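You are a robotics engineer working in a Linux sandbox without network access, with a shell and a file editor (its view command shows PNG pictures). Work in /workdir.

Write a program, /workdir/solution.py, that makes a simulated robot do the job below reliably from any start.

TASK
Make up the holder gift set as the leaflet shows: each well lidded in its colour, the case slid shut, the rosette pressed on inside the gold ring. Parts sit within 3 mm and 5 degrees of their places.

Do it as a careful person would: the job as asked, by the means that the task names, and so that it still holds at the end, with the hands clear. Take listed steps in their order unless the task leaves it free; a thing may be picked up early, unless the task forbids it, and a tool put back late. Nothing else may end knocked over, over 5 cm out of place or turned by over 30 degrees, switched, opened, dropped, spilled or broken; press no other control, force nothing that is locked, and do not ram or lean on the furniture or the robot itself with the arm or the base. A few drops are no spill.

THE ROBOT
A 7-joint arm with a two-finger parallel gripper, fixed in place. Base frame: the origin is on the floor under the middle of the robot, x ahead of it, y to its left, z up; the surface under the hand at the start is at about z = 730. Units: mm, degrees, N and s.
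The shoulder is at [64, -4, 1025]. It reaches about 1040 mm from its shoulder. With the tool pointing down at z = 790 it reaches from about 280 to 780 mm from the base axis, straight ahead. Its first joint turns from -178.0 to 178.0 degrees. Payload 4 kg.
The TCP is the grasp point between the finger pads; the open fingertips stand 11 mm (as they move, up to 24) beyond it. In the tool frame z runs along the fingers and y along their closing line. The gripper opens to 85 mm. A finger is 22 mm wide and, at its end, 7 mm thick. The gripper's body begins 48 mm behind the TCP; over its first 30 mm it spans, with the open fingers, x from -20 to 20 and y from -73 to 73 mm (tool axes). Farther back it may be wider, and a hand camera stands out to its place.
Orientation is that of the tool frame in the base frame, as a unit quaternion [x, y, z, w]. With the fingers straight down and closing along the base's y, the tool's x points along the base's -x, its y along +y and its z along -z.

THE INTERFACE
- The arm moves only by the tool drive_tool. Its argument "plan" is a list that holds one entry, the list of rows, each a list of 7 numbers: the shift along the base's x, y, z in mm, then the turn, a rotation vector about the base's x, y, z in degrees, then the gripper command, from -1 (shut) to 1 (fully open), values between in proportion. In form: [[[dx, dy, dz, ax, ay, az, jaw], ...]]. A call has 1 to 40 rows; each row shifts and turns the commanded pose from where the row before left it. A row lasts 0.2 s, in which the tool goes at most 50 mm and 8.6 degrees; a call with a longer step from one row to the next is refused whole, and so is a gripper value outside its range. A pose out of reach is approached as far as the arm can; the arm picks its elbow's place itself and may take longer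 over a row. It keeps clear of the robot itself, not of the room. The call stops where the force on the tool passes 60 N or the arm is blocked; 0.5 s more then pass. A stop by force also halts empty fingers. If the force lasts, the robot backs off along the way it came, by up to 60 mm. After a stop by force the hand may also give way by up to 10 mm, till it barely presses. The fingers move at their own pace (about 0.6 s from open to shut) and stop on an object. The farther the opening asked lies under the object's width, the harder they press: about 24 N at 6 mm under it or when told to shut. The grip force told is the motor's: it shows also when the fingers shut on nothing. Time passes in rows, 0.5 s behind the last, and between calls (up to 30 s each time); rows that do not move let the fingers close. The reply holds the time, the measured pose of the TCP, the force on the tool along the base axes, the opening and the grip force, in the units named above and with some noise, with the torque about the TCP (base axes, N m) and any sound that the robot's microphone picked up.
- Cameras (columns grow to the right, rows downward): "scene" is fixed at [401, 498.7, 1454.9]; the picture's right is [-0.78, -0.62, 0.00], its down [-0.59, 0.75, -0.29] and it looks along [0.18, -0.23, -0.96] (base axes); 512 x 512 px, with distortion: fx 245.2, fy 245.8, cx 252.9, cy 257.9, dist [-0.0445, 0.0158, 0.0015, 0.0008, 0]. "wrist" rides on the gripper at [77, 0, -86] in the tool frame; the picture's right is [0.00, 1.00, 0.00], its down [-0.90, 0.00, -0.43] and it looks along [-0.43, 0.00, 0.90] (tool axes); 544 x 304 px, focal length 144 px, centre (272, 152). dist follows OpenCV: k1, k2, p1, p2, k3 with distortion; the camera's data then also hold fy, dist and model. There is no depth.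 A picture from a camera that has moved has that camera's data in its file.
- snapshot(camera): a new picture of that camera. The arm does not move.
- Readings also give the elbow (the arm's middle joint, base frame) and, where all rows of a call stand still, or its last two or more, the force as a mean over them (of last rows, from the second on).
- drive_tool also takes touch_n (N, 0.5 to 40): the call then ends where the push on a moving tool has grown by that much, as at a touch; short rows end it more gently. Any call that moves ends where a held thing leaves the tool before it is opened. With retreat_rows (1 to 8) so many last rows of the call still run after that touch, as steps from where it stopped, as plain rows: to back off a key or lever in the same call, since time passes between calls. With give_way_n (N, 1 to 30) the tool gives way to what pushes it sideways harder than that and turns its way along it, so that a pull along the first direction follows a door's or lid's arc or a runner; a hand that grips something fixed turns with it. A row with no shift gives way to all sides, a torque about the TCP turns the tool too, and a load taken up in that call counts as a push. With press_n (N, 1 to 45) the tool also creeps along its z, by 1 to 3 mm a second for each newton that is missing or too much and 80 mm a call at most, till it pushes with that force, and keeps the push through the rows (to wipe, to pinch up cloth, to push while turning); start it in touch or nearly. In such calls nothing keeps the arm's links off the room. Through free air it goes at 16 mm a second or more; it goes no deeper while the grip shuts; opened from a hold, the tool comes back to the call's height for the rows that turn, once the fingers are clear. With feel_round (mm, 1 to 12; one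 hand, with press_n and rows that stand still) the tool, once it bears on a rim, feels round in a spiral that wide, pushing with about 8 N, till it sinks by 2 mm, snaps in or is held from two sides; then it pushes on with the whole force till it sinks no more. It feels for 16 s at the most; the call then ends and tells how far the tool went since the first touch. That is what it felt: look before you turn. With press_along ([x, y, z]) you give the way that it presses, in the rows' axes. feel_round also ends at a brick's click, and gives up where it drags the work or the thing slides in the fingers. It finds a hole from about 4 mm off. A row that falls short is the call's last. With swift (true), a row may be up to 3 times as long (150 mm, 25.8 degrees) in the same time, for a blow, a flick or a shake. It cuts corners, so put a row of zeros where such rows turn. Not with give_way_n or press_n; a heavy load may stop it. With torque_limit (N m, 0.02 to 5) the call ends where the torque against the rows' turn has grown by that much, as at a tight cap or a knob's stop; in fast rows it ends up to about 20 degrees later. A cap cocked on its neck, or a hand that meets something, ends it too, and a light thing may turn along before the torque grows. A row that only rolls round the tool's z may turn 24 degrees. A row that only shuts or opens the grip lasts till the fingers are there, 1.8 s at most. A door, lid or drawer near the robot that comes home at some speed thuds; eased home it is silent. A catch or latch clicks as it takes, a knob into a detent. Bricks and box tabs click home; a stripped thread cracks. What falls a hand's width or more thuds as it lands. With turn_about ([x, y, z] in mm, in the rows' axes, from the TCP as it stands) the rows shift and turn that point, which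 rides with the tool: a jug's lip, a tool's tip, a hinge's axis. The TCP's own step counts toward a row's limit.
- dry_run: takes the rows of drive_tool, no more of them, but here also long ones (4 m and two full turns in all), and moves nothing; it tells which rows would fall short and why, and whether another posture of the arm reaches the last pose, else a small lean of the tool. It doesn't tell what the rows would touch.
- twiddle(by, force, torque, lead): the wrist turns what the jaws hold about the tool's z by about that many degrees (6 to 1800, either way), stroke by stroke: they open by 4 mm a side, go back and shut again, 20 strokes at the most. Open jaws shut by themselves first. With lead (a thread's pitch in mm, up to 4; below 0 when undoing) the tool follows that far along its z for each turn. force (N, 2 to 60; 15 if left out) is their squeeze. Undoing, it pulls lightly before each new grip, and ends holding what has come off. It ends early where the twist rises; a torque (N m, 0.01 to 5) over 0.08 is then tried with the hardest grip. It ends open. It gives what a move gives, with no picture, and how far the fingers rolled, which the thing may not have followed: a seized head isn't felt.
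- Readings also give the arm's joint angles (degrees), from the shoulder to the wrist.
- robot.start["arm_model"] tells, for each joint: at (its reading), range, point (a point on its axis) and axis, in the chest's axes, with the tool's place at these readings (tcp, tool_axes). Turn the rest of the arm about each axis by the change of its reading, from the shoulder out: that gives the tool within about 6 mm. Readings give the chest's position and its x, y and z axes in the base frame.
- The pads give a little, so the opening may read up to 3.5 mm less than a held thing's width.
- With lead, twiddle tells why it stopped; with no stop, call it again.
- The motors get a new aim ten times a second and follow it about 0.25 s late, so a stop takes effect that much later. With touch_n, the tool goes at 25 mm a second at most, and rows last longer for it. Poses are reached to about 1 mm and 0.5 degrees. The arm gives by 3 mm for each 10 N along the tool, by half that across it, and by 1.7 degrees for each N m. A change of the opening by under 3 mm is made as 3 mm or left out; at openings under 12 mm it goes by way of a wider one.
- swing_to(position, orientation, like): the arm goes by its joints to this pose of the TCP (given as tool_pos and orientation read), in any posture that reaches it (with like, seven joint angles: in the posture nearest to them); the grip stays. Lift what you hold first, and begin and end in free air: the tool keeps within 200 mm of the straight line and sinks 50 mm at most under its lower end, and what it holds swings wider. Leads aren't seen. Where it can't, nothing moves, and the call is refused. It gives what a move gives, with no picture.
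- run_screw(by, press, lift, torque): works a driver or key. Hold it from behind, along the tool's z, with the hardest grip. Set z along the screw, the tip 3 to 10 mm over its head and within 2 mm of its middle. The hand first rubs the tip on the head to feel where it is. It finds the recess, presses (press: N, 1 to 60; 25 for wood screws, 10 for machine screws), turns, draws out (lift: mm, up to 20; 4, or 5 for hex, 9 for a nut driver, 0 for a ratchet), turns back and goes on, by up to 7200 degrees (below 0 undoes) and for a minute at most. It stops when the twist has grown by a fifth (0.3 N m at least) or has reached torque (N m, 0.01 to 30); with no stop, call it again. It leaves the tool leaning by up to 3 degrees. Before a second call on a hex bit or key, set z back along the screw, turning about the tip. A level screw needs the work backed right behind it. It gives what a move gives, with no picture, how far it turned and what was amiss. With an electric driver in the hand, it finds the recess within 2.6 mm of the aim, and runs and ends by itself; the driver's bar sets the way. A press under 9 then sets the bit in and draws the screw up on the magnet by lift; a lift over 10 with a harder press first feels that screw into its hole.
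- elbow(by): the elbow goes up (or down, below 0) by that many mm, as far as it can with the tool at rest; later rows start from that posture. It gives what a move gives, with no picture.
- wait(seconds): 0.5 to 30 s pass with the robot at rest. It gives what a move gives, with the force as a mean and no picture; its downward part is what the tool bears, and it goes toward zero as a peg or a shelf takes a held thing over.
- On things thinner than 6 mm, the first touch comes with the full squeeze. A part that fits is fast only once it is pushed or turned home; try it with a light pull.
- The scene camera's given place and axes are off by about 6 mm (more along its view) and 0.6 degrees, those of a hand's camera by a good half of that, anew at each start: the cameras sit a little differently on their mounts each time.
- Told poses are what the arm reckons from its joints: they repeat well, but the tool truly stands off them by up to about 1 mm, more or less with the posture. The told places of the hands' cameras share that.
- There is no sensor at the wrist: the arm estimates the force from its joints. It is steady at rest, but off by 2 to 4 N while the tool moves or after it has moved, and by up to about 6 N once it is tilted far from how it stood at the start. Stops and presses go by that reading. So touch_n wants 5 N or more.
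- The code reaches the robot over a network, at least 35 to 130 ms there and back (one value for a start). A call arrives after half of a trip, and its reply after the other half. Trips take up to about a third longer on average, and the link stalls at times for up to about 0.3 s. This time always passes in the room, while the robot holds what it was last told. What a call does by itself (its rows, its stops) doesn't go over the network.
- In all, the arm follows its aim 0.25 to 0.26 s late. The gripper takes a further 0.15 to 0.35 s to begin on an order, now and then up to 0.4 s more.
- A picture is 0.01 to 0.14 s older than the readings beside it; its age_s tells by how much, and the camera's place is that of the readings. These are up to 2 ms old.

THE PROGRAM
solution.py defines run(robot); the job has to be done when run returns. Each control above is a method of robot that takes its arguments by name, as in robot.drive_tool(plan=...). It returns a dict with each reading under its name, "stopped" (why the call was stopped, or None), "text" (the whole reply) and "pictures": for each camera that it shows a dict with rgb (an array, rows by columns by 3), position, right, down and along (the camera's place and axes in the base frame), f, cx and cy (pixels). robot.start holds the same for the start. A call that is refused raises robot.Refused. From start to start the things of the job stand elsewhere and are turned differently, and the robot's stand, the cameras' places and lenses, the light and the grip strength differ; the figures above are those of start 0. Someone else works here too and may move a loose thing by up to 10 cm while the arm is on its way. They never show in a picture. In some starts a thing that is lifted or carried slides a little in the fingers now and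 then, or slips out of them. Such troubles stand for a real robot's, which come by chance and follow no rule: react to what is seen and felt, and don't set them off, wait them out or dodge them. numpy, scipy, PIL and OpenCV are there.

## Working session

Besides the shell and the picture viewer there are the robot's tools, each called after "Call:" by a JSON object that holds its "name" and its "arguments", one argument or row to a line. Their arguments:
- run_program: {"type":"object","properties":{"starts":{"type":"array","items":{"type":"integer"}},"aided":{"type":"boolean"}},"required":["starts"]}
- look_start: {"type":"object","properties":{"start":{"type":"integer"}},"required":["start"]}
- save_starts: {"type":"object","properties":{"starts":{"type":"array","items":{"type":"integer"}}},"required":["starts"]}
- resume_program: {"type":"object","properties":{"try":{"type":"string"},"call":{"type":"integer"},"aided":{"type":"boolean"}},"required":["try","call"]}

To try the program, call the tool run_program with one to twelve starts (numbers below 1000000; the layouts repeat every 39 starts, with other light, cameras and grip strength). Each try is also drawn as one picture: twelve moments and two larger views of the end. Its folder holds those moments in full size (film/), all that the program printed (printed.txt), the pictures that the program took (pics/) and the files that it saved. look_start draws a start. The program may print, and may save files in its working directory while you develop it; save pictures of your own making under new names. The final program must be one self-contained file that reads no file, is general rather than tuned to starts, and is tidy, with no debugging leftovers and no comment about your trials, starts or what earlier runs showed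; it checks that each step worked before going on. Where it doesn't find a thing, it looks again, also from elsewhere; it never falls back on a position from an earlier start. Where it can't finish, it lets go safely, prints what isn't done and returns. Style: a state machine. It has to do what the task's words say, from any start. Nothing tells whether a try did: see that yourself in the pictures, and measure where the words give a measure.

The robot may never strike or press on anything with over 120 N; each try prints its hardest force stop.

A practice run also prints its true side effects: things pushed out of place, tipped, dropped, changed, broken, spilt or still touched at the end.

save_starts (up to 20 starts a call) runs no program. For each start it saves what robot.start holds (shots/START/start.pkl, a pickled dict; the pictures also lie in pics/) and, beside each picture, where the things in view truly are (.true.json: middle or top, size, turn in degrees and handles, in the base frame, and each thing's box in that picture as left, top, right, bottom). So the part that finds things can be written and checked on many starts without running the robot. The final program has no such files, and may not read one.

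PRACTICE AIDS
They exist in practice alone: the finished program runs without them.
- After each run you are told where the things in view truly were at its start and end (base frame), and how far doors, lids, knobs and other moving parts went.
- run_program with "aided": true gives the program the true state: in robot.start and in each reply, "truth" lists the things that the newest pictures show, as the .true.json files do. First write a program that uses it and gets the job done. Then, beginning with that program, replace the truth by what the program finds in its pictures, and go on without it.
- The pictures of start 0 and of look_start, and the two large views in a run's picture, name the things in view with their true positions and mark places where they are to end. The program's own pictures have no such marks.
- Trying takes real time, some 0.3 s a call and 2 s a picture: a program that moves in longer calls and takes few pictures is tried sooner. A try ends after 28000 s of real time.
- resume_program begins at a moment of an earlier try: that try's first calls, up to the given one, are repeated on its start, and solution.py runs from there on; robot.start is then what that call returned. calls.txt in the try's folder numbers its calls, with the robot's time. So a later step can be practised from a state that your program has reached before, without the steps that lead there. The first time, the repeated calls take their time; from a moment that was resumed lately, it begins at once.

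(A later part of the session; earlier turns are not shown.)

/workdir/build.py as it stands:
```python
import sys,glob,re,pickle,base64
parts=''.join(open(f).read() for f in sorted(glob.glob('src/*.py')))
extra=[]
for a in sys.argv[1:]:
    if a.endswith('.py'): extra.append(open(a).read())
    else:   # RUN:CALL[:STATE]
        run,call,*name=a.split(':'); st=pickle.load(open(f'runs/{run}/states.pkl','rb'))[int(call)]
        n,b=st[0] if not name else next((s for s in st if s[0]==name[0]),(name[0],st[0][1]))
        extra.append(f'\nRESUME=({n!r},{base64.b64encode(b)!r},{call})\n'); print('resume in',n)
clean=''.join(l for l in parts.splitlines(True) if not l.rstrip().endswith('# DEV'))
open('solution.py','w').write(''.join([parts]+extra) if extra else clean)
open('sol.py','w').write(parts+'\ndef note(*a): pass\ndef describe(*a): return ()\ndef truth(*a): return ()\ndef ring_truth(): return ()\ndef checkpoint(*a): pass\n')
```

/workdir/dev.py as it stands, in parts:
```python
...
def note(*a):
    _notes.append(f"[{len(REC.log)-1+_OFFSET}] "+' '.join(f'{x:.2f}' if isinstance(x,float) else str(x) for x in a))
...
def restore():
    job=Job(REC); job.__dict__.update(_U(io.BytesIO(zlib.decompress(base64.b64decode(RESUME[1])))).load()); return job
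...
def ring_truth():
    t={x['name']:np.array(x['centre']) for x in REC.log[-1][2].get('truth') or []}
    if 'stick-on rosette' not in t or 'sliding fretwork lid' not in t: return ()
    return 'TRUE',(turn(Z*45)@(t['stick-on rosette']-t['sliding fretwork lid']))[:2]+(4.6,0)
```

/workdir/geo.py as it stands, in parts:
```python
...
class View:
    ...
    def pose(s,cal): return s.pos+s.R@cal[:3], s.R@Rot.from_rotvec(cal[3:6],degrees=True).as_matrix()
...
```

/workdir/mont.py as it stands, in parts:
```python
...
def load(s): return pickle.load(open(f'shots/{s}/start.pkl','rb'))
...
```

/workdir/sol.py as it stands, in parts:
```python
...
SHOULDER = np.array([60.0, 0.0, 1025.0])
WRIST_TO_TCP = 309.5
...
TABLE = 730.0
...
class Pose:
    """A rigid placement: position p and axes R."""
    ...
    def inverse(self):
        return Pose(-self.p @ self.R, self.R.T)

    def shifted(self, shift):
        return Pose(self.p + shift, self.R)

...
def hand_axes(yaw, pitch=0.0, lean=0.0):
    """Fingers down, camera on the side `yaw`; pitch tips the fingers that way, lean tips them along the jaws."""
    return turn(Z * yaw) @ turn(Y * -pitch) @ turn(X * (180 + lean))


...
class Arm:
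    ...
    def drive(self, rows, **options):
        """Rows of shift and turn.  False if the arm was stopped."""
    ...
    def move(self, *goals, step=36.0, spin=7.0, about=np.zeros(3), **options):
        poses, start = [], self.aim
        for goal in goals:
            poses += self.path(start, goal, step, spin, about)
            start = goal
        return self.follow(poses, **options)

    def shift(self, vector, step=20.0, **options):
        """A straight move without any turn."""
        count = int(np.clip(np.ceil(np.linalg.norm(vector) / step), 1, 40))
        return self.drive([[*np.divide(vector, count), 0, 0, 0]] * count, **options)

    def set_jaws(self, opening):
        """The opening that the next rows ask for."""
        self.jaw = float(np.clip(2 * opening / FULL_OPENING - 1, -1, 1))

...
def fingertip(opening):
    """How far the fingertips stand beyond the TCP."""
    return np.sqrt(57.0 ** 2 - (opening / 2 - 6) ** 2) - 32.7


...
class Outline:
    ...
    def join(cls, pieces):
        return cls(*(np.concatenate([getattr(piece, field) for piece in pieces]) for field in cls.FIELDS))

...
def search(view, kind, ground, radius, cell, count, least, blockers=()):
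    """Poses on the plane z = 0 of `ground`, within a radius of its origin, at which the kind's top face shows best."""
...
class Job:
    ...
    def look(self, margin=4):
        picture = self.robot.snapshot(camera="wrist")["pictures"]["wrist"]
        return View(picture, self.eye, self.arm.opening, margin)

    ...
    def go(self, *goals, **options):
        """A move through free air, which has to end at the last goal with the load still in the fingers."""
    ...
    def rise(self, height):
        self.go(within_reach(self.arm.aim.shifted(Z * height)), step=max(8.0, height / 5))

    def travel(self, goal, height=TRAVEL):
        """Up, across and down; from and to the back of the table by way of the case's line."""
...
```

```bash
cd /workdir; python3 sm.py 085 | cut -c1-170; python3 - <<'EOF'
import pickle,numpy as np
L=pickle.load(open('runs/085_start3010/log.pkl','rb'))
print(L[0][2].keys())
print(L[0][2]['arm_model'])
for i,(n,k,o) in enumerate(L):
    if i>=240 and n=='drive_tool' and (i<256 or i>268) and i<288: print(i,o['tool_pos'],o.get('joint_angles') or o.get('joint angles'),o['gripper_width'],o['stopped'])
EOF
grep -A70 '== stick' runs/085_start3004/notes.txt | cut -c1-140 | grep -v 'case \['
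```

```text
# 085_start3004 {'hunt': 1, 'review': 1, 'check_top': 11, 'herd': 3, 'release': 1, 'nudge': 8} Stopped: the rosette is off the ring's middle; Not done: rosette pressed on
    [272] ring [4. 0.5 0. ] False ERR [ 1.6 -0.9 0.8] yaw -1.0 tilt 0 TRUE [3.2 1.4]
    [279] ring [4. 0. 0.] False ERR [0.9 0.3 0.8] yaw -1.0 tilt 0 TRUE [ 3.2 -0. ]
    [286] ring [4. 0. 0.] False ERR [ 1.7 -0.4 1. ] yaw -1.0 tilt 0 TRUE [ 3.2 -0. ]
    [293] ring [4. 0.5 0. ] False ERR [1.2 0.7 0.8] yaw -1.0 tilt 0 TRUE [ 3.9 -0.7]
    [300] ring [4. 0. 0.] False ERR [ 1.2 -0.4 0.8] yaw -1.0 tilt 0 TRUE [ 3.2 -0. ]
    [307] ring [4.5 5.5 0. ] False ERR [ 1.2 -0.1 1. ] yaw 0.0 tilt 0 TRUE [3.9 4.9]
    [314] ring [3.5 3.5 0. ] False ERR [ 0.6 -0.3 0.8] yaw 0.0 tilt 0 TRUE [3.9 3.5]
    [321] ring [3.5 3.5 0. ] False ERR [ 0.9 -0.2 1. ] yaw 0.0 tilt 0 TRUE [3.2 4.2]
    [328] ring [ 4.5 -2.5 0. ] False ERR [ 0.6 -0.3 0.8] yaw 0.0 tilt 0 TRUE [ 4.6 -2.8]
    [337] ring [ 4.5 -2.5 0. ] True ERR [ 0.9 -0. 0.8] yaw -0.0 tilt 0 TRUE [ 4.6 -2.8]
    END rosette-ring [ 4.6 -2.8] cover-case [-0.4  0. ]
# 085_start3010 {'grasp': 11, 'review': 1, 'herd': 4, 'release': 1} 
    [21] down [ 0.8 -0.2 7.9] [ 1.1 -0.5 1.9]
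    [289] ring [1.5 0.5 0. ] False ERR [-0.5 -0.7 1. ] yaw 10.1 tilt 0 TRUE [1.1 0.7]
    [298] ring [1. 0.5 0. ] True ERR [-0.9 -0.2 1.2] yaw 10.0 tilt 0 TRUE [1.1 0.7]
    END rosette-ring [1.1 0.7] cover-case [0.3 0.7]
# 085_start3011 {'grasp': 11, 'carry': 11, 'review': 1, 'rest': 1, 'herd': 2, 'release': 1} 
    [276] seen rosette 0.84394455 [-233. -267.8 0. ] ERR [ 1.9 -3.8 0.5] yaw -11.7 tilt 0
    [308] ring [1. 0. 0.] False ERR [-0.5 -0. 1.4] yaw 0.1 tilt 0 TRUE [ 1.1 -0.7]
    [317] ring [1. 0. 0.] True ERR [-0.7 0.3 1.3] yaw 0.0 tilt 0 TRUE [ 1.1 -0.7]
    END rosette-ring [ 1.1 -0.7] cover-case [0.3 0.7]
dict_keys(['stopped', 'text', 't', 'tool_pos', 'orientation', 'wrist_force', 'moment', 'gripper_width', 'grasp_force', 'joint angles', 'elbow', 'chest position', 'chest axes', 'truth', 'pictures', 'arm_model'])
{'at': [44.73, 27.35, -2.48, 80.11, 1.29, 72.52, 132.7], 'range': [[-175.0, 175.0], [-126.0, 126.0], [-175.0, 175.0], [2.0, 145.0], [-175.0, 175.0], [-117.0, 117.0], [-175.0, 175.0]], 'point': [[60.0, 0.0, -128.4], [63.8, -3.8, 0.0], [136.9, 59.7, 186.9], [201.0, 132.0, 373.8], [331.2, 282.5, 311.5], [399.6, 356.9, 279.8], [399.7, 356.9, 112.3]], 'axis': [[0.0, 0.0, 1.0], [-0.7037, 0.7105, 0.0], [-0.3264, -0.3233, -0.8882], [-0.7304, 0.6828, 0.0199], [-0.6472, -0.701, 0.2997], [-0.7351, 0.678, -0.0016], [-0.0016, 0.0006, 1.0]], 'slides': [False, False, False, False, False, False, False], 'tcp': [400.0, 356.8, -29.7], 'tool_axes': [[-1.0, -0.0002, -0.0016], [-0.0002, 1.0, -0.0006], [0.0016, -0.0006, -1.0]]}
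240 [208.7, 403.8, 786.8] [68.8, 37.6, -1.1, 109.0, 1.1, 33.4, -46.6] 11.5 None
241 [158.7, 371.8, 832.6] [69.6, 28.6, -7.2, 115.4, 5.8, 36.3, -35.7] 60.8 None
243 [209.7, 421.8, 788.6] [65.9, 39.1, -6.4, 105.2, 6.7, 36.1, -31.4] 12.2 None
244 [209.6, 421.9, 756.9] [66.5, 42.8, -5.6, 106.0, 7.3, 31.5, -31.8] 12.2 None
245 [168.4, 381.4, 757.0] [70.6, 39.2, -4.7, 116.2, 7.1, 24.8, -35.6] 12.2 None
246 [172.0, 384.3, 756.9] [70.1, 39.5, -4.9, 115.3, 7.1, 25.5, -35.3] 12.2 None
247 [171.8, 385.2, 787.2] [69.5, 35.5, -5.7, 114.4, 6.5, 30.2, -34.8] 12.2 None
248 [159.6, 371.8, 832.4] [69.7, 28.5, -6.9, 115.6, 5.5, 36.0, -35.2] 60.8 None
250 [135.8, 346.3, 787.6] [67.6, 33.6, -27.4, 136.4, 91.4, 27.2, -42.4] 51.5 None
251 [136.7, 348.3, 781.7] [67.7, 34.9, -27.2, 136.3, 93.8, 27.6, -44.6] 51.5 None
252 [143.6, 355.5, 753.8] [66.8, 40.9, -27.0, 135.6, 104.3, 30.0, -53.4] 51.5 None
253 [142.7, 355.9, 753.7] [66.9, 41.1, -27.4, 136.0, 105.6, 30.8, -55.1] 45.7 None
254 [142.7, 355.9, 753.7] [66.9, 41.1, -27.4, 136.0, 105.6, 30.8, -55.1] 41.8 None
255 [142.7, 355.9, 753.7] [66.9, 41.1, -27.4, 136.0, 105.6, 30.8, -55.1] 44.6 None
269 [142.7, 355.9, 753.7] [66.9, 41.1, -27.4, 136.0, 105.6, 30.8, -55.1] 40.3 None
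273 [142.7, 355.9, 753.7] [66.9, 41.1, -27.4, 136.0, 105.6, 30.8, -55.1] 43.2 None
274 [142.7, 355.9, 753.8] [66.9, 41.1, -27.4, 136.0, 105.6, 30.8, -55.1] 40.0 None
278 [142.5, 355.4, 767.9] [67.0, 38.1, -27.1, 135.9, 100.6, 29.0, -50.2] 40.0 None
279 [178.5, 390.5, 767.8] [64.2, 38.6, -23.0, 128.9, 92.5, 24.7, -35.0] 40.0 None
280 [600.0, 288.6, 843.8] [29.2, 57.0, 0.3, 52.2, 1.9, 77.8, -74.4] 40.0 None
282 [599.8, 288.8, 827.4] [29.2, 58.0, 0.3, 53.2, 1.9, 75.9, -74.4] 40.0 None
283 [600.4, 289.2, 824.3] [29.2, 58.3, 0.4, 53.2, 1.9, 75.5, -74.5] 40.0 None
284 [600.3, 289.2, 824.1] [29.2, 58.3, 0.4, 53.2, 1.9, 75.5, -74.5] 47.5 None
285 [600.3, 289.5, 845.8] [29.3, 57.0, 0.4, 51.9, 1.8, 78.1, -74.4] 47.5 None
286 [600.3, 289.5, 845.9] [29.3, 57.0, 0.4, 51.8, 1.8, 78.2, -74.4] 72.7 None
[260] == stick
[264]   over 0.88 [0.1 0.  0. ] [ 0.  -0.1 -0.1] ERR [-2.2 -0.8  0.1] yaw -1.4 tilt 11
[266]   touch [ 0.3 -0.5  0.4] [-0.3 -0.1  1.7]
[266] == release
[270]   density 0.72
[270]   clings? [0. 0. 0.] TRUE [3.2 1.4]
[270] == check_top
[272]   case 0.64 [-0.8 -0.  -0.1] [ 0.  0. -0.]
[272]   result 0.79 [-0.7  0.3  0.4] [ 0. -0.  0.] ERR [ 0.8  0.1 -0.2] yaw 0.0 tilt 0
[272]   density 0.81
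[272]   ring [4.  0.5 0. ] False ERR [ 1.6 -0.9  0.8] yaw -1.0 tilt 0 TRUE [3.2 1.4]
[272] == nudge
[272]   push [ -0. -12.  -0.] tip 0.00
[275]   pushed [-0.1  2.2  1.8] [-0.3  5.   0.2]
[277] == check_top
[279]   case 0.70 [-1.1 -0.7 -0.1] [0. 0. 0.]
[279]   result 0.79 [-0.4 -0.9  0.3] [ 0.  0. -0.] ERR [ 0.1  0.3 -0.2] yaw 0.0 tilt 0
[279]   density 0.80
[279]   ring [4. 0. 0.] False ERR [0.9 0.3 0.8] yaw -1.0 tilt 0 TRUE [ 3.2 -0. ]
[279] == nudge
[279]   push [-9.  0.  0.] tip 0.00
[282]   pushed [1.  0.3 0.9] [ 1.7 -0.4  0.6]
[284] == check_top
[286]   case 0.71 [-0.7 -0.9  0.1] [ 0.  0. -0.]
[286]   result 0.79 [-0.8 -0.8  0.3] [ 0. -0. -0.] ERR [ 0.9 -0.4 -0. ] yaw 0.0 tilt 0
[286]   density 0.80
[286]   ring [4. 0. 0.] False ERR [ 1.7 -0.4  1. ] yaw -1.0 tilt 0 TRUE [ 3.2 -0. ]
[286] == nudge
[286]   push [ 0. 12.  0.] tip 0.00
[289]   pushed [ 0.1 -0.9  1.1] [ 0.6 -3.7  0.6]
[291] == check_top
[293]   case 0.72 [-0.5  0.9 -0.1] [ 0.   0.  -0.1]
[293]   result 0.79 [-0.1  0.8  0.3] [ 0. -0.  0.] ERR [ 1.1 -0.5 -0.2] yaw 0.0 tilt 0
[293]   density 0.80
[293]   ring [4.  0.5 0. ] False ERR [1.2 0.7 0.8] yaw -1.0 tilt 0 TRUE [ 3.9 -0.7]
[293] == nudge
[293]   push [-9.  -1.1 -0. ] tip 0.00
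[296]   pushed [0.9 0.2 0.4] [0.6 0.3 0.7]
[298] == check_top
[300]   case 0.66 [-0.5  1.2 -0.1] [0. 0. 0.]
[300]   result 0.79 [-0.7  0.7  0.3] [ 0.1  0.  -0. ] ERR [ 0.4 -0.4 -0.2] yaw 0.0 tilt 0
[300]   density 0.79
[300]   ring [4. 0. 0.] False ERR [ 1.2 -0.4  0.8] yaw -1.0 tilt 0 TRUE [ 3.2 -0. ]
[300] == nudge
[300]   push [ 0. 12.  0.] tip 0.00
[303]   pushed [-0.7 -0.2  0.4] [3.1 0.6 0. ]
[305] == check_top
[307]   case 0.69 [-0.4  0.8 -0. ] [0. 0. 0.]
[307]   result 0.79 [-0.6  0.8  0.4] [ 0.  -0.  -0.1] ERR [ 0.6 -0.6 -0. ] yaw 0.0 tilt 0
[307]   density 0.79
[307]   ring [4.5 5.5 0. ] False ERR [ 1.2 -0.1  1. ] yaw 0.0 tilt 0 TRUE [3.9 4.9]
[307] == nudge
[307]   push [-7.7 -9.4 -0. ] tip 0.00
[310]   pushed [1.6 0.4 0.9] [0.4 3.1 1.5]
[312] == check_top
[314]   case 0.62 [-0.5  0.9 -0.1] [ 0.   0.  -0.1]
[314]   result 0.79 [-0.8 -1.   0.3] [ 0.1 -0.   0. ] ERR [ 1.  -0.2 -0.2] yaw 0.0 tilt 0
[314]   density 0.80
[314]   ring [3.5 3.5 0. ] False ERR [ 0.6 -0.3  0.8] yaw 0.0 tilt 0 TRUE [3.9 3.5]
[314] == nudge
[314]   push [-7. -7. -0.] tip 0.00
[317]   pushed [1.8 1.3 0.6] [0.9 4.6 0.5]
[319] == check_top
[321]   case 0.62 [-0.9  0.1  0.1] [0. 0. 0.]
[321]   result 0.78 [-0.8 -0.9  0.3] [ 0.  -0.  -0.1] ERR [ 0.6  0.5 -0. ] yaw 0.0 tilt 0
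[321]   density 0.79
[321]   ring [3.5 3.5 0. ] False ERR [ 0.9 -0.2  1. ] yaw 0.0 tilt 0 TRUE [3.2 4.2]
[321] == nudge
[321]   push [ -0. -12.  -0.] tip 0.00
[324]   pushed [-1.6  0.3  0.2] [ 0.4 -0.3  0.1]
[326] == check_top
```

```bash
cd /workdir; cat > js.py <<'EOF'
import pickle,glob,sys,re,numpy as np, sol
from sol import *
def bend(hand):
    arm=hand(Z*-WRIST_TO_TCP)-SHOULDER; L=np.linalg.norm(arm)
    tilt=np.degrees(np.arccos(np.clip((L*L+314.4**2-420.8**2)/(2*L*314.4),-1,1)))
    out=arm*(1,1,0)/np.hypot(*arm[:2])
    fore=np.degrees(np.arctan2(arm@out,arm[2]))+tilt
    return np.degrees(np.arctan2(hand.R[:,2]@out,hand.R[2,2]))%360-fore
for d in sorted(sum((glob.glob(f'runs/{r}_*') for r in sys.argv[1:]),[])):
    try: L=pickle.load(open(d+'/log.pkl','rb'))
    except Exception: continue
    st={}
    for l in open(d+'/notes.txt'):
        m=re.match(r'\[(\d+)\] == (\w+)',l)
        if m: st[int(m[1])]=m[2]
    if min(st)>0: continue
    rows=[(i,o['joint angles'],bend(Pose(o['tool_pos'],Rotation.from_quat(o['orientation']).as_matrix()))) for i,(n,k,o) in enumerate(L) if n=='drive_tool']
    i,j,b=min(rows,key=lambda r:r[2]); i5,j5,b5=max(rows,key=lambda r:abs(r[1][4]))
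    S=lambda i: st[max(k for k in st if k<i)]
    if b<12 or abs(j5[4])>60: print(d[5:],'minbend %.0f'%b,S(i),'j6 %.0f j5 %.0f |'%(j[5],j[4]),'max j5 %.0f j6 %.0f bend %.0f'%(j5[4],j5[5],b5),S(i5))
EOF
ls -d runs/07[0-9]* runs/08* | cut -d_ -f1 | uniq -c | tr '\n' ' '; echo; python3 js.py 070 071 072 073 074 075 076 077 078 079 080 085
```

```text
      1 runs/070       1 runs/071       1 runs/072       1 runs/073       1 runs/074       1 runs/075       1 runs/076       1 runs/077       1 runs/078       1 runs/079       9 runs/080       3 runs/081      10 runs/082      12 runs/083       1 runs/084       3 runs/085 Traceback (most recent call last):
  File "/workdir/js.py", line 16, in <module>
    if min(st)>0: continue
       ~~~^^^^
ValueError: min() iterable argument is empty
```

```bash
cd /workdir; cat > ov.py <<'EOF'
import pickle,glob,sys,re,numpy as np
def err(l):
    m=re.search(r'ERR \[([^\]]*)\]',l); return np.array(m[1].split(),float)[:2] if m else None
R=[]
for d in sorted(sum((glob.glob(f'runs/{r}_*') for r in sys.argv[1:]),[])):
    try: lines=open(d+'/notes.txt').read().split('\n')
    except Exception: continue
    seen=over=None
    for l in lines:
        if ' seen rosette' in l: seen=err(l)
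        if ' over ' in l and seen is not None: over=err(l); y=re.search(r'yaw (\S+)',l)
        if ' ring ' in l and over is not None and 'TRUE' in l:
            t=np.array(re.search(r'TRUE \[([^\]]*)\]',l)[1].split(),float); R.append([*seen,*over,*t]); over=None
R=np.array(R); np.set_printoptions(precision=2,suppress=True)
print(len(R),'seen xy, over xy, true xy\nmean',R.mean(0),'\nstd',R.std(0)); print(np.corrcoef(R.T)); print(np.sort(np.hypot(R[:,4],R[:,5])).round(1))
EOF
python3 ov.py 074 075 076 077 078 079 080 085; grep -n "DEV" src/h_job.py | grep -n -i "over\|touch\|pushed\|push" | cut -c1-220
```

```text
12 seen xy, over xy, true xy
mean [ 0.58 -1.7  -1.04  0.1   0.73  0.12] 
std [1.35 1.65 1.02 0.61 1.22 0.94]
[[ 1.    0.13  0.27  0.17  0.5   0.26]
 [ 0.13  1.    0.35  0.22 -0.04  0.29]
 [ 0.27  0.35  1.    0.37 -0.26 -0.23]
 [ 0.17  0.22  0.37  1.   -0.07  0.02]
 [ 0.5  -0.04 -0.26 -0.07  1.    0.62]
 [ 0.26  0.29 -0.23  0.02  0.62  1.  ]]
[0.8 0.8 1.1 1.3 1.3 1.3 1.3 1.5 1.8 1.8 2.3 3.5]
13:432:            note("  touch", offset, arm.pose.p - hand.p, arm.force)  # DEV
26:630:        note("  result", cover.score, off.p, turn_of(off.R), *truth(cover))  # DEV
29:674:        note("  push", self.bench.frame.R.T @ (end.p - start.p), "tip", 180 - start.tilt)  # DEV
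30:680:            note("  pushed", self.bench.frame.R.T @ (arm.pose.p - end.p), self.bench.frame.R.T @ arm.force)  # DEV
33:732:        note("  over", seen.score, *describe(cover.pose, cover.pose, seen.pose), *truth(Thing(ROSETTE, view.hand @ self.hold.inverse())))  # DEV
34:736:        note("  touch", arm.pose.p - hand.p, arm.force)  # DEV
```

```bash
cd /workdir; sed -i 's/if min(st)>0: continue/if not st or min(st)>0: continue/' js.py; ls -d runs/0[5-6]* | cut -d_ -f1 | uniq -c | awk '$1>2' | tr '\n' ' '; echo; python3 js.py 05? 06? 080 085 2>&1 | tail -30; python3 ov.py 06? ; cat > inhand.py <<'EOF'
import pickle,glob,sys,re,numpy as np,cv2
T=[]
for d in sorted(sum((glob.glob(f'runs/{r}_*') for r in sys.argv[1:]),[])):
    L=pickle.load(open(d+'/log.pkl','rb'))
    for l in open(d+'/notes.txt'):
        m=re.match(r'\[(\d+)\]   over ',l)
        if m:
            im=L[int(m[1])][2]['pictures']['wrist']['rgb'][110:250,192:352,::-1]
            im=cv2.resize(im,None,fx=2.5,fy=2.5,interpolation=cv2.INTER_CUBIC); cv2.putText(im,d[5:],(4,16),0,0.55,(255,255,255),2); T.append(im)
T=T[:8]
cv2.imwrite('tmp.png',np.vstack([np.hstack(T[i:i+4]) for i in range(0,len(T)-3,4)]))
EOF
python3 inhand.py 085 080; sed -i 's/080/080/' inhand.py
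```

```text
      8 runs/051       6 runs/056       5 runs/057       4 runs/058       4 runs/059       6 runs/061      10 runs/063      10 runs/064 
063_start12 minbend 2 pinch j6 20 j5 86 | max j5 86 j6 20 bend 2 pinch
063_start13 minbend -12 pinch j6 26 j5 117 | max j5 117 j6 26 bend -12 pinch
063_start17 minbend -15 pinch j6 44 j5 111 | max j5 111 j6 44 bend -15 pinch
063_start2 minbend -7 pinch j6 30 j5 104 | max j5 104 j6 30 bend -7 pinch
063_start3 minbend 0 grasp j6 1 j5 20 | max j5 79 j6 26 bend 6 pinch
063_start4 minbend -10 pinch j6 38 j5 105 | max j5 105 j6 38 bend -10 pinch
063_start7 minbend -7 pinch j6 18 j5 113 | max j5 114 j6 18 bend -7 pinch
063_start9 minbend -1 pinch j6 24 j5 93 | max j5 93 j6 24 bend -1 pinch
064_start19 minbend -9 pinch j6 22 j5 114 | max j5 114 j6 22 bend -9 pinch
064_start20 minbend -7 pinch j6 47 j5 101 | max j5 101 j6 47 bend -7 pinch
064_start21 minbend -8 pinch j6 31 j5 106 | max j5 106 j6 31 bend -8 pinch
064_start22 minbend 6 pinch j6 37 j5 84 | max j5 84 j6 37 bend 7 pinch
064_start23 minbend -2 pinch j6 -5 j5 77 | max j5 78 j6 6 bend 1 stick
064_start24 minbend 11 pinch j6 26 j5 68 | max j5 68 j6 26 bend 11 pinch
064_start25 minbend -10 pinch j6 40 j5 105 | max j5 105 j6 40 bend -9 pinch
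064_start26 minbend -15 herd j6 -19 j5 -63 | max j5 108 j6 35 bend -11 pinch
064_start27 minbend -2 pinch j6 25 j5 96 | max j5 96 j6 25 bend -2 pinch
064_start28 minbend -8 pinch j6 23 j5 110 | max j5 110 j6 23 bend -8 pinch
080_start29 minbend -7 pinch j6 -10 j5 43 | max j5 78 j6 2 bend -4 grasp
080_start30 minbend -12 pinch j6 32 j5 111 | max j5 111 j6 32 bend -12 pinch
080_start31 minbend -9 pinch j6 42 j5 105 | max j5 105 j6 42 bend -9 pinch
080_start32 minbend -14 rest j6 -14 j5 -9 | max j5 102 j6 18 bend -3 pinch
080_start33 minbend -6 pinch j6 -6 j5 -28 | max j5 41 j6 30 bend 23 herd
080_start34 minbend -17 grasp j6 -64 j5 69 | max j5 132 j6 -77 bend 64 check_top
080_start36 minbend -10 herd j6 -9 j5 6 | max j5 32 j6 51 bend 46 grasp
080_start37 minbend -13 pinch j6 34 j5 113 | max j5 113 j6 34 bend -13 pinch
080_start38 minbend -6 pinch j6 22 j5 106 | max j5 106 j6 22 bend -6 pinch
085_start3004 minbend -14 pinch j6 42 j5 111 | max j5 111 j6 42 bend -14 pinch
085_start3010 minbend -8 pinch j6 31 j5 106 | max j5 106 j6 31 bend -8 pinch
085_start3011 minbend -12 pinch j6 40 j5 110 | max j5 110 j6 40 bend -12 pinch
23 seen xy, over xy, true xy
mean [ 0.22 -0.45 -0.54  0.03  0.17 -0.4 ] 
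std [0.81 0.89 0.76 0.82 1.13 1.3 ]
[[ 1.   -0.17 -0.1  -0.34  0.32  0.15]
 [-0.17  1.   -0.07  0.5  -0.14  0.03]
 [-0.1  -0.07  1.    0.18 -0.17  0.06]
 [-0.34  0.5   0.18  1.   -0.23 -0.17]
 [ 0.32 -0.14 -0.17 -0.23  1.   -0.08]
 [ 0.15  0.03  0.06 -0.17 -0.08  1.  ]]
[0.4 0.4 0.8 0.8 0.8 0.8 1.1 1.3 1.3 1.5 1.5 1.5 1.8 1.8 1.8 1.8 1.9 2.1
 2.3 2.4 2.4 2.9 3.7]
```

View /workdir/tmp.png

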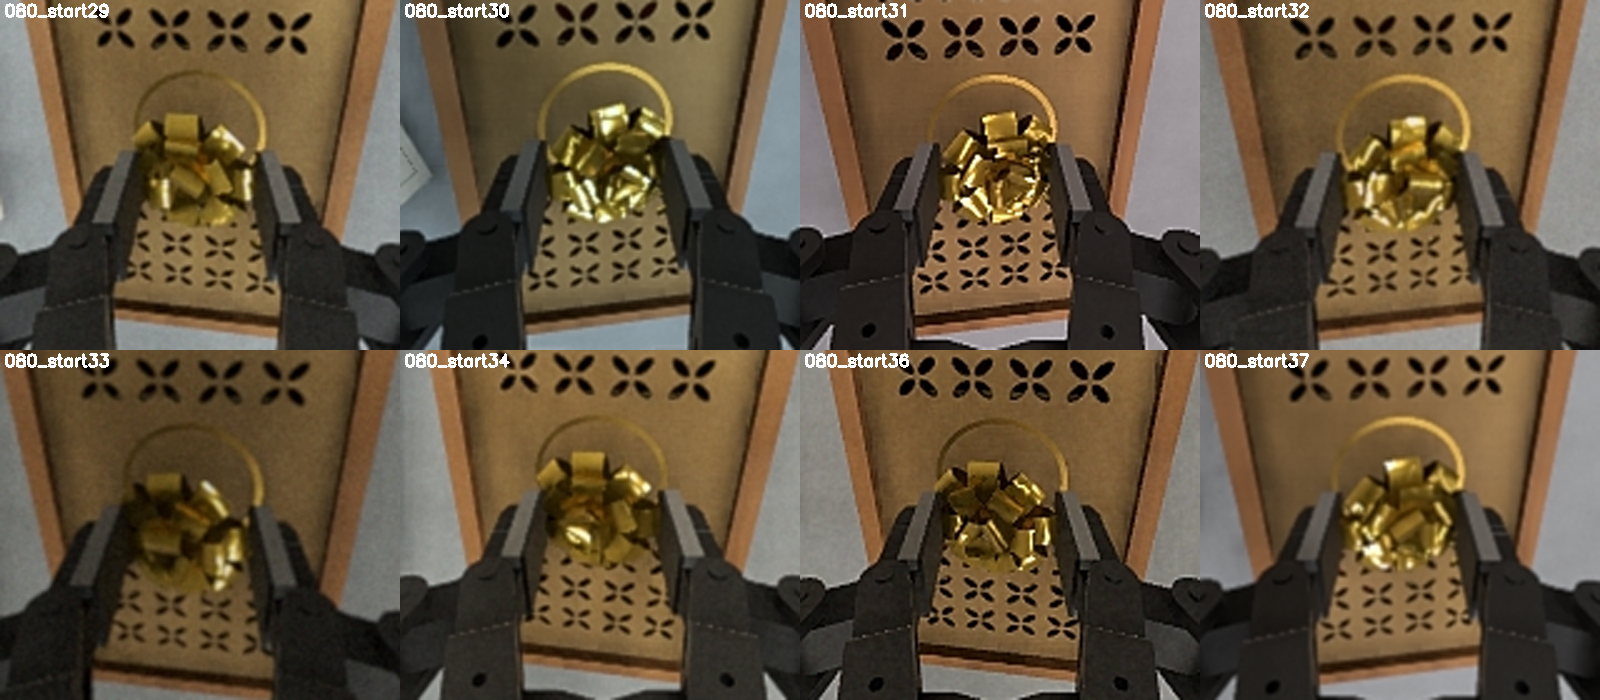

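```bash
cd /workdir
cat > exp30.py <<'EOF'

def main(robot):
    job=restore(); arm=job.arm; job.arm.robot=robot
    ring=job.step.base.result.pose; at=job.target.pose.p
    axes=hand_axes(ring.yaw+180)
    gape=48
    hand=Pose(at+Z*2.5-axes[:,2]*fingertip(gape),axes)
    arm.set_jaws(gape); job.travel(hand.shifted(Z*30),TABLE+125); arm.move(hand,step=5,touch_n=5)
    def rep(tag):
        t={x['name']:x for x in REC.log[-1][2]['truth']}
        note(tag,ring.inverse()(arm.pose.p)[:2],'F',ring.R.T@arm.force,*ring_truth()[1:],'yaw',t['stick-on rosette']['yaw'],t['stick-on rosette']['centre'][2])
    job.look(); rep('in')
    for sgn,n in ((1,12),(-1,18),(1,18),(-1,12)):
        for k in range(n):
            arm.drive([[*(ring.R[:,1]*sgn*1.5),0,0,0]]+[[0]*6]*2); rep('s')
    job.rise(30)
EOF
python3 build.py dev.py exp30.py 085_start3004:272:nudge
```

```text
resume in nudge
```

Call:
{"name": "resume_program", "arguments": {
  "try": "085_start3004",
  "call": 272,
  "aided": true
}}

```text
start 3004: the program ran to its end; ended at 537 s after 64 calls; force stops 0; side effects: none; picture: runs/086_start3004/film.png
truly, at the start (base frame, mm): waxed holder block middle [335.0, 411.0, 746.0], turned 48.0 degrees; waxed holder block middle [423.0, 553.0, 746.0], turned -149.0 degrees; waxed holder block middle [365.0, 302.0, 746.0], turned -152.0 degrees; knobbed lid middle [404.0, 210.0, 743.0], turned -68.0 degrees; knobbed lid middle [642.0, 130.0, 743.0], turned -174.0 degrees; knobbed lid middle [528.0, 185.0, 743.0], turned -56.0 degrees; knobbed lid middle [433.0, 450.0, 743.0], turned 154.0 degrees; knobbed lid middle [705.0, 194.0, 743.0], turned 51.0 degrees; knobbed lid middle [520.0, 49.0, 743.0], turned 55.0 degrees; sliding fretwork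 lid middle [713.0, 10.0, 748.0], turned -136.0 degrees; stick-on rosette middle [164.0, 426.0, 740.0], turned -107.0 degrees; wooden collar middle [136.0, 519.0, 754.0], turned -49.0 degrees; narrow ribbon reel middle [95.0, 560.0, 763.0], turned 130.0 degrees; presentation case middle [561.0, 320.0, 766.0], turned -45.0 degrees; narrow ribbon reel middle [54.0, 601.0, 763.0], turned 130.0 degrees; narrow ribbon reel middle [13.0, 642.0, 763.0], turned 130.0 degrees
truly, at the end (base frame, mm): waxed holder block middle [511.0, 369.0, 752.0], turned 45.0 degrees; knobbed lid middle [527.0, 384.0, 775.0], turned -54.0 degrees; knobbed lid middle [496.0, 353.0, 775.0], turned 153.0 degrees; knobbed lid middle [625.0, 285.0, 775.0], turned 66.0 degrees; knobbed lid middle [595.0, 254.0, 775.0], turned 85.0 degrees; sliding fretwork lid middle [562.0, 317.0, 802.0], turned -45.0 degrees; stick-on rosette middle [567.0, 324.0, 806.0], turned 100.0 degrees; presentation case middle [559.0, 320.0, 766.0], turned -45.0 degrees; leaflet middle [803.0, 411.0, 863.0], turned -49.0 degrees
```

```bash
cd /workdir; cat > pr.py <<'EOF'
import sys,re,glob
d=glob.glob(f'runs/{sys.argv[1]}_*')[0]
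out=[]
for l in open(d+'/notes.txt'):
    v=[x.split() for x in re.findall(r'\[\s*(-?[\d.]+(?:\s+-?[\d.]+){1,2})\s*\]',l)]
    if len(v)==3: out.append('h%s F%s,%s r%s,%s'%(v[0][1],v[1][1],v[1][2],*v[2])+' y'+l.split('yaw')[1].split()[0][:-3])
print(' | '.join(out))
EOF
python3 pr.py 086
```

```text
h0.1 F-0.1,1.4 r3.2,1.4 y91 | h1.4 F1.,-0.5 r3.2,1.4 y91 | h2.5 F-0.1,0.3 r3.2,1.4 y91 | h4.8 F-1.6,-0.7 r3.2,1.4 y91 | h5.9 F-1.3,-0.4 r2.5,0.7 y91 | h7.5 F-1.9,1.2 r3.2,1.4 y91 | h8.1 F-3.2,2. r3.2,1.4 y91 | h8.4 F-5.5,2.4 r3.2,1.4 y91 | h12.7 F1.7,-0.4 r3.2,7.1 y91 | h13.8 F0.7,0.2 r3.2,8.5 y91 | h15.3 F-0.6,-0.4 r3.2,9.9 y91 | h16.5 F1.6,0.7 r3.9,10.6 y92 | h18.2 F1.3,-0.1 r3.9,12. y92 | h17.1 F0.2,1. r3.9,12. y92 | h15.4 F-1.7,-0.8 r3.9,12. y92 | h14.1 F0.9,0.7 r3.9,12. y92 | h12.5 F0.1,1.1 r3.9,12. y92 | h11.3 F0.8,0.4 r3.9,12. y92 | h9.8 F0.1,0.3 r3.9,12. y92 | h7.6 F0.2,-0.9 r3.9,10.6 y92 | h6.4 F-0.8,0.1 r3.2,8.5 y92 | h5.1 F1.1,-0.1 r3.9,7.8 y93 | h3.4 F2.5,-0.1 r3.2,8.5 y92 | h2. F2.,-1.4 r3.2,8.5 y92 | h0.9 F4.9,1. r3.2,7.1 y92 | h0.7 F7.2,1.2 r3.2,7.1 y92 | h-2.6 F-1.6,0.9 r3.2,1.4 y93 | h-4.2 F0.2,1. r3.2,1.4 y93 | h-6.2 F-1.2,-1.6 r3.2,-0. y94 | h-7.8 F0.9,-0.2 r3.2,-2.8 y94 | h-8.5 F4.7,1.4 r3.2,-2.8 y94 | h-7.6 F1.,1.2 r3.2,-2.8 y94 | h-6.3 F-0.3,-1.2 r3.2,-2.8 y94 | h-4.9 F-2.,0.4 r3.2,-2.8 y94 | h-2.9 F-0.4,1.7 r3.2,-2.8 y94 | h-1.3 F0.7,1. r3.2,-2.8 y94 | h-0.1 F0.4,0.6 r3.2,-2.8 y94 | h1.3 F-0.1,2.1 r2.5,-2.1 y94 | h2.8 F-2.8,0.4 r3.9,-2.1 y94 | h4.1 F-3.5,0.9 r3.2,-1.4 y94 | h5.1 F-3.6,2.4 r2.5,-2.1 y94 | h5.4 F-5.,3.2 r2.5,-2.1 y94 | h5.8 F-6.6,2.5 r2.5,-2.1 y94 | h11.1 F-0.1,0.5 r2.5,4.9 y95 | h12.6 F-0.2,0.3 r2.5,6.4 y96 | h14. F0.1,0.4 r2.5,7.8 y96 | h15.2 F-0.4,0. r2.5,9.2 y97 | h17.1 F-0.6,-0.3 r2.5,10.6 y97 | h18.3 F-0.3,-0.9 r2.5,12. y98 | h16.9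 F1.7,-0.1 r2.5,12. y98 | h15.4 F0.1,-0.4 r2.5,12. y98 | h14.1 F0.4,0.2 r2.5,12. y98 | h12.6 F-0.5,-0.6 r2.5,12. y98 | h11.3 F2.,0.6 r2.5,12. y98 | h10. F1.6,1. r2.5,12. y98 | h7.9 F-0.1,1.6 r3.2,9.9 y99 | h6.7 F0.8,1.5 r2.5,7.8 y99 | h5.2 F0.1,1.3 r3.2,8.5 y100 | h3.8 F2.4,1. r3.2,8.5 y100 | h2.4 F3.5,1.4 r2.5,7.8 y100 | h1.2 F3.4,1.8 r3.2,8.5 y100
```

```bash
cd /workdir; cat > exp31.py <<'EOF'

def main(robot):
    job=restore(); arm=job.arm; job.arm.robot=robot
    ring=job.step.base.result.pose; at=job.target.pose.p
    axes=hand_axes(ring.yaw+180)
    gape=48
    hand=Pose(at+Z*2.5-axes[:,2]*fingertip(gape),axes)
    arm.set_jaws(gape); job.travel(hand.shifted(Z*30),TABLE+125); arm.move(hand,step=5,touch_n=5)
    def rep(tag):
        t={x['name']:x for x in REC.log[-1][2]['truth']}
        note(tag,ring.inverse()(arm.pose.p)[:2],'F',ring.R.T@arm.force,*ring_truth()[1:],'yaw',t['stick-on rosette']['yaw'],t['stick-on rosette']['centre'][2])
    job.look(); rep('in')
    Yb=ring.R[:,1]
    for rise,step in ((0,2),(3,2),(0,4),(3,4)):
        for sgn in (1,-1)*5:
            arm.shift(hand.p-Yb*sgn*9-arm.aim.p)
            arm.shift(hand.p+Yb*sgn*14+Z*rise-arm.aim.p,step,touch_n=15); rep('s')
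    job.rise(30)
EOF
python3 build.py dev.py exp31.py 085_start3004:272:nudge
```

```text
resume in nudge
```

Call:
{"name": "resume_program", "arguments": {
  "try": "085_start3004",
  "call": 272,
  "aided": true
}}

```text
start 3004: the program ran to its end; ended at 592 s after 84 calls; force stops 0; side effects: none; picture: runs/087_start3004/film.png
truly, at the start (base frame, mm): waxed holder block middle [335.0, 411.0, 746.0], turned 48.0 degrees; waxed holder block middle [423.0, 553.0, 746.0], turned -149.0 degrees; waxed holder block middle [365.0, 302.0, 746.0], turned -152.0 degrees; knobbed lid middle [404.0, 210.0, 743.0], turned -68.0 degrees; knobbed lid middle [642.0, 130.0, 743.0], turned -174.0 degrees; knobbed lid middle [528.0, 185.0, 743.0], turned -56.0 degrees; knobbed lid middle [433.0, 450.0, 743.0], turned 154.0 degrees; knobbed lid middle [705.0, 194.0, 743.0], turned 51.0 degrees; knobbed lid middle [520.0, 49.0, 743.0], turned 55.0 degrees; sliding fretwork lid middle [713.0, 10.0, 748.0], turned -136.0 degrees; stick-on rosette middle [164.0, 426.0, 740.0], turned -107.0 degrees; wooden collar middle [136.0, 519.0, 754.0], turned -49.0 degrees; narrow ribbon reel middle [95.0, 560.0, 763.0], turned 130.0 degrees; presentation case middle [561.0, 320.0, 766.0], turned -45.0 degrees; narrow ribbon reel middle [54.0, 601.0, 763.0], turned 130.0 degrees; narrow ribbon reel middle [13.0, 642.0, 763.0], turned 130.0 degrees
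truly, at the end (base frame, mm): waxed holder block middle [511.0, 368.0, 752.0], turned 45.0 degrees; waxed holder block middle [561.0, 320.0, 752.0], turned -135.0 degrees; knobbed lid middle [526.0, 384.0, 775.0], turned -54.0 degrees; knobbed lid middle [496.0, 353.0, 775.0], turned 153.0 degrees; knobbed lid middle [624.0, 285.0, 775.0], turned 65.0 degrees; knobbed lid middle [594.0, 255.0, 775.0], turned 85.0 degrees; sliding fretwork lid middle [563.0, 316.0, 802.0], turned -45.0 degrees; stick-on rosette middle [561.0, 311.0, 806.0], turned 113.0 degrees; presentation case middle [560.0, 320.0, 766.0], turned -45.0 degrees; leaflet middle [803.0, 411.0, 863.0], turned -49.0 degrees
```

```bash
cd /workdir; python3 pr.py 087
```

```text
h-0.1 F-0.1,1.4 r3.2,1.4 y91 | h15. F0.5,0.5 r3.9,9.2 y92 | h-13.9 F-0.8,-0.2 r4.6,-8.5 y94 | h14.4 F-1.6,0.6 r3.9,7.8 y97 | h-11.5 F4.4,0.1 r3.9,-3.5 y99 | h14.7 F-1.2,-0.1 r3.2,8.5 y104 | h-13.4 F0.9,0.2 r4.6,-5.7 y113 | h11.8 F-6.9,0.2 r4.6,2.8 y113 | h-11.1 F0.1,1.4 r5.3,-3.5 y113 | h15.3 F-0.,0.6 r5.3,7.8 y113 | h-13.8 F0.9,0.5 r4.6,-5.7 y113 | h15. F-1.2,0.8 r5.3,6.4 y113 | h-13.3 F1.1,-0. r4.6,-5.7 y113 | h15. F0.6,-1.7 r5.3,6.4 y113 | h-14. F-1.1,1.5 r4.6,-5.7 y113 | h14.2 F0.7,1.1 r4.6,5.7 y113 | h-14.3 F-0.3,-0.5 r3.9,-6.4 y113 | h14. F-1.3,0.2 r3.2,5.7 y113 | h-13.2 F0.7,1.1 r3.9,-4.9 y112 | h14.4 F0.8,-0.2 r4.6,5.7 y113 | h-14. F0.6,1.3 r3.9,-4.9 y113 | h14.7 F-1.8,0.5 r4.6,7.1 y113 | h-12.8 F-0.1,0.9 r3.9,-4.9 y112 | h14.5 F2.1,-0.8 r4.6,7.1 y112 | h-13.6 F0.2,-0.1 r3.9,-6.4 y113 | h14. F0.3,0.8 r3.9,7.8 y113 | h-13.3 F0.6,-1.2 r3.9,-6.4 y112 | h14.1 F-0.5,-0.4 r3.9,6.4 y112 | h-13.3 F1.6,2.1 r4.6,-5.7 y113 | h14.8 F-0.6,0.6 r4.6,7.1 y113 | h-13.7 F0.1,0.3 r4.6,-5.7 y113 | h14.3 F1.3,-0.6 r5.3,4.9 y112 | h-13.3 F0.1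,-0.1 r5.3,-4.9 y113 | h10.8 F-6.3,3.4 r6.,1.4 y113 | h-8.7 F4.5,0.7 r6.,0. y113 | h13.3 F-0.8,-1.2 r6.,5.7 y113 | h-14.6 F2.,0.1 r5.3,-6.4 y112 | h14.4 F-0.4,0.9 r6.,5.7 y112 | h-14. F0.4,0.7 r6.,-5.7 y113 | h14.5 F0.1,-0.3 r6.7,6.4 y113 | h-13.1 F1.4,0.2 r6.7,-4.9 y113
```

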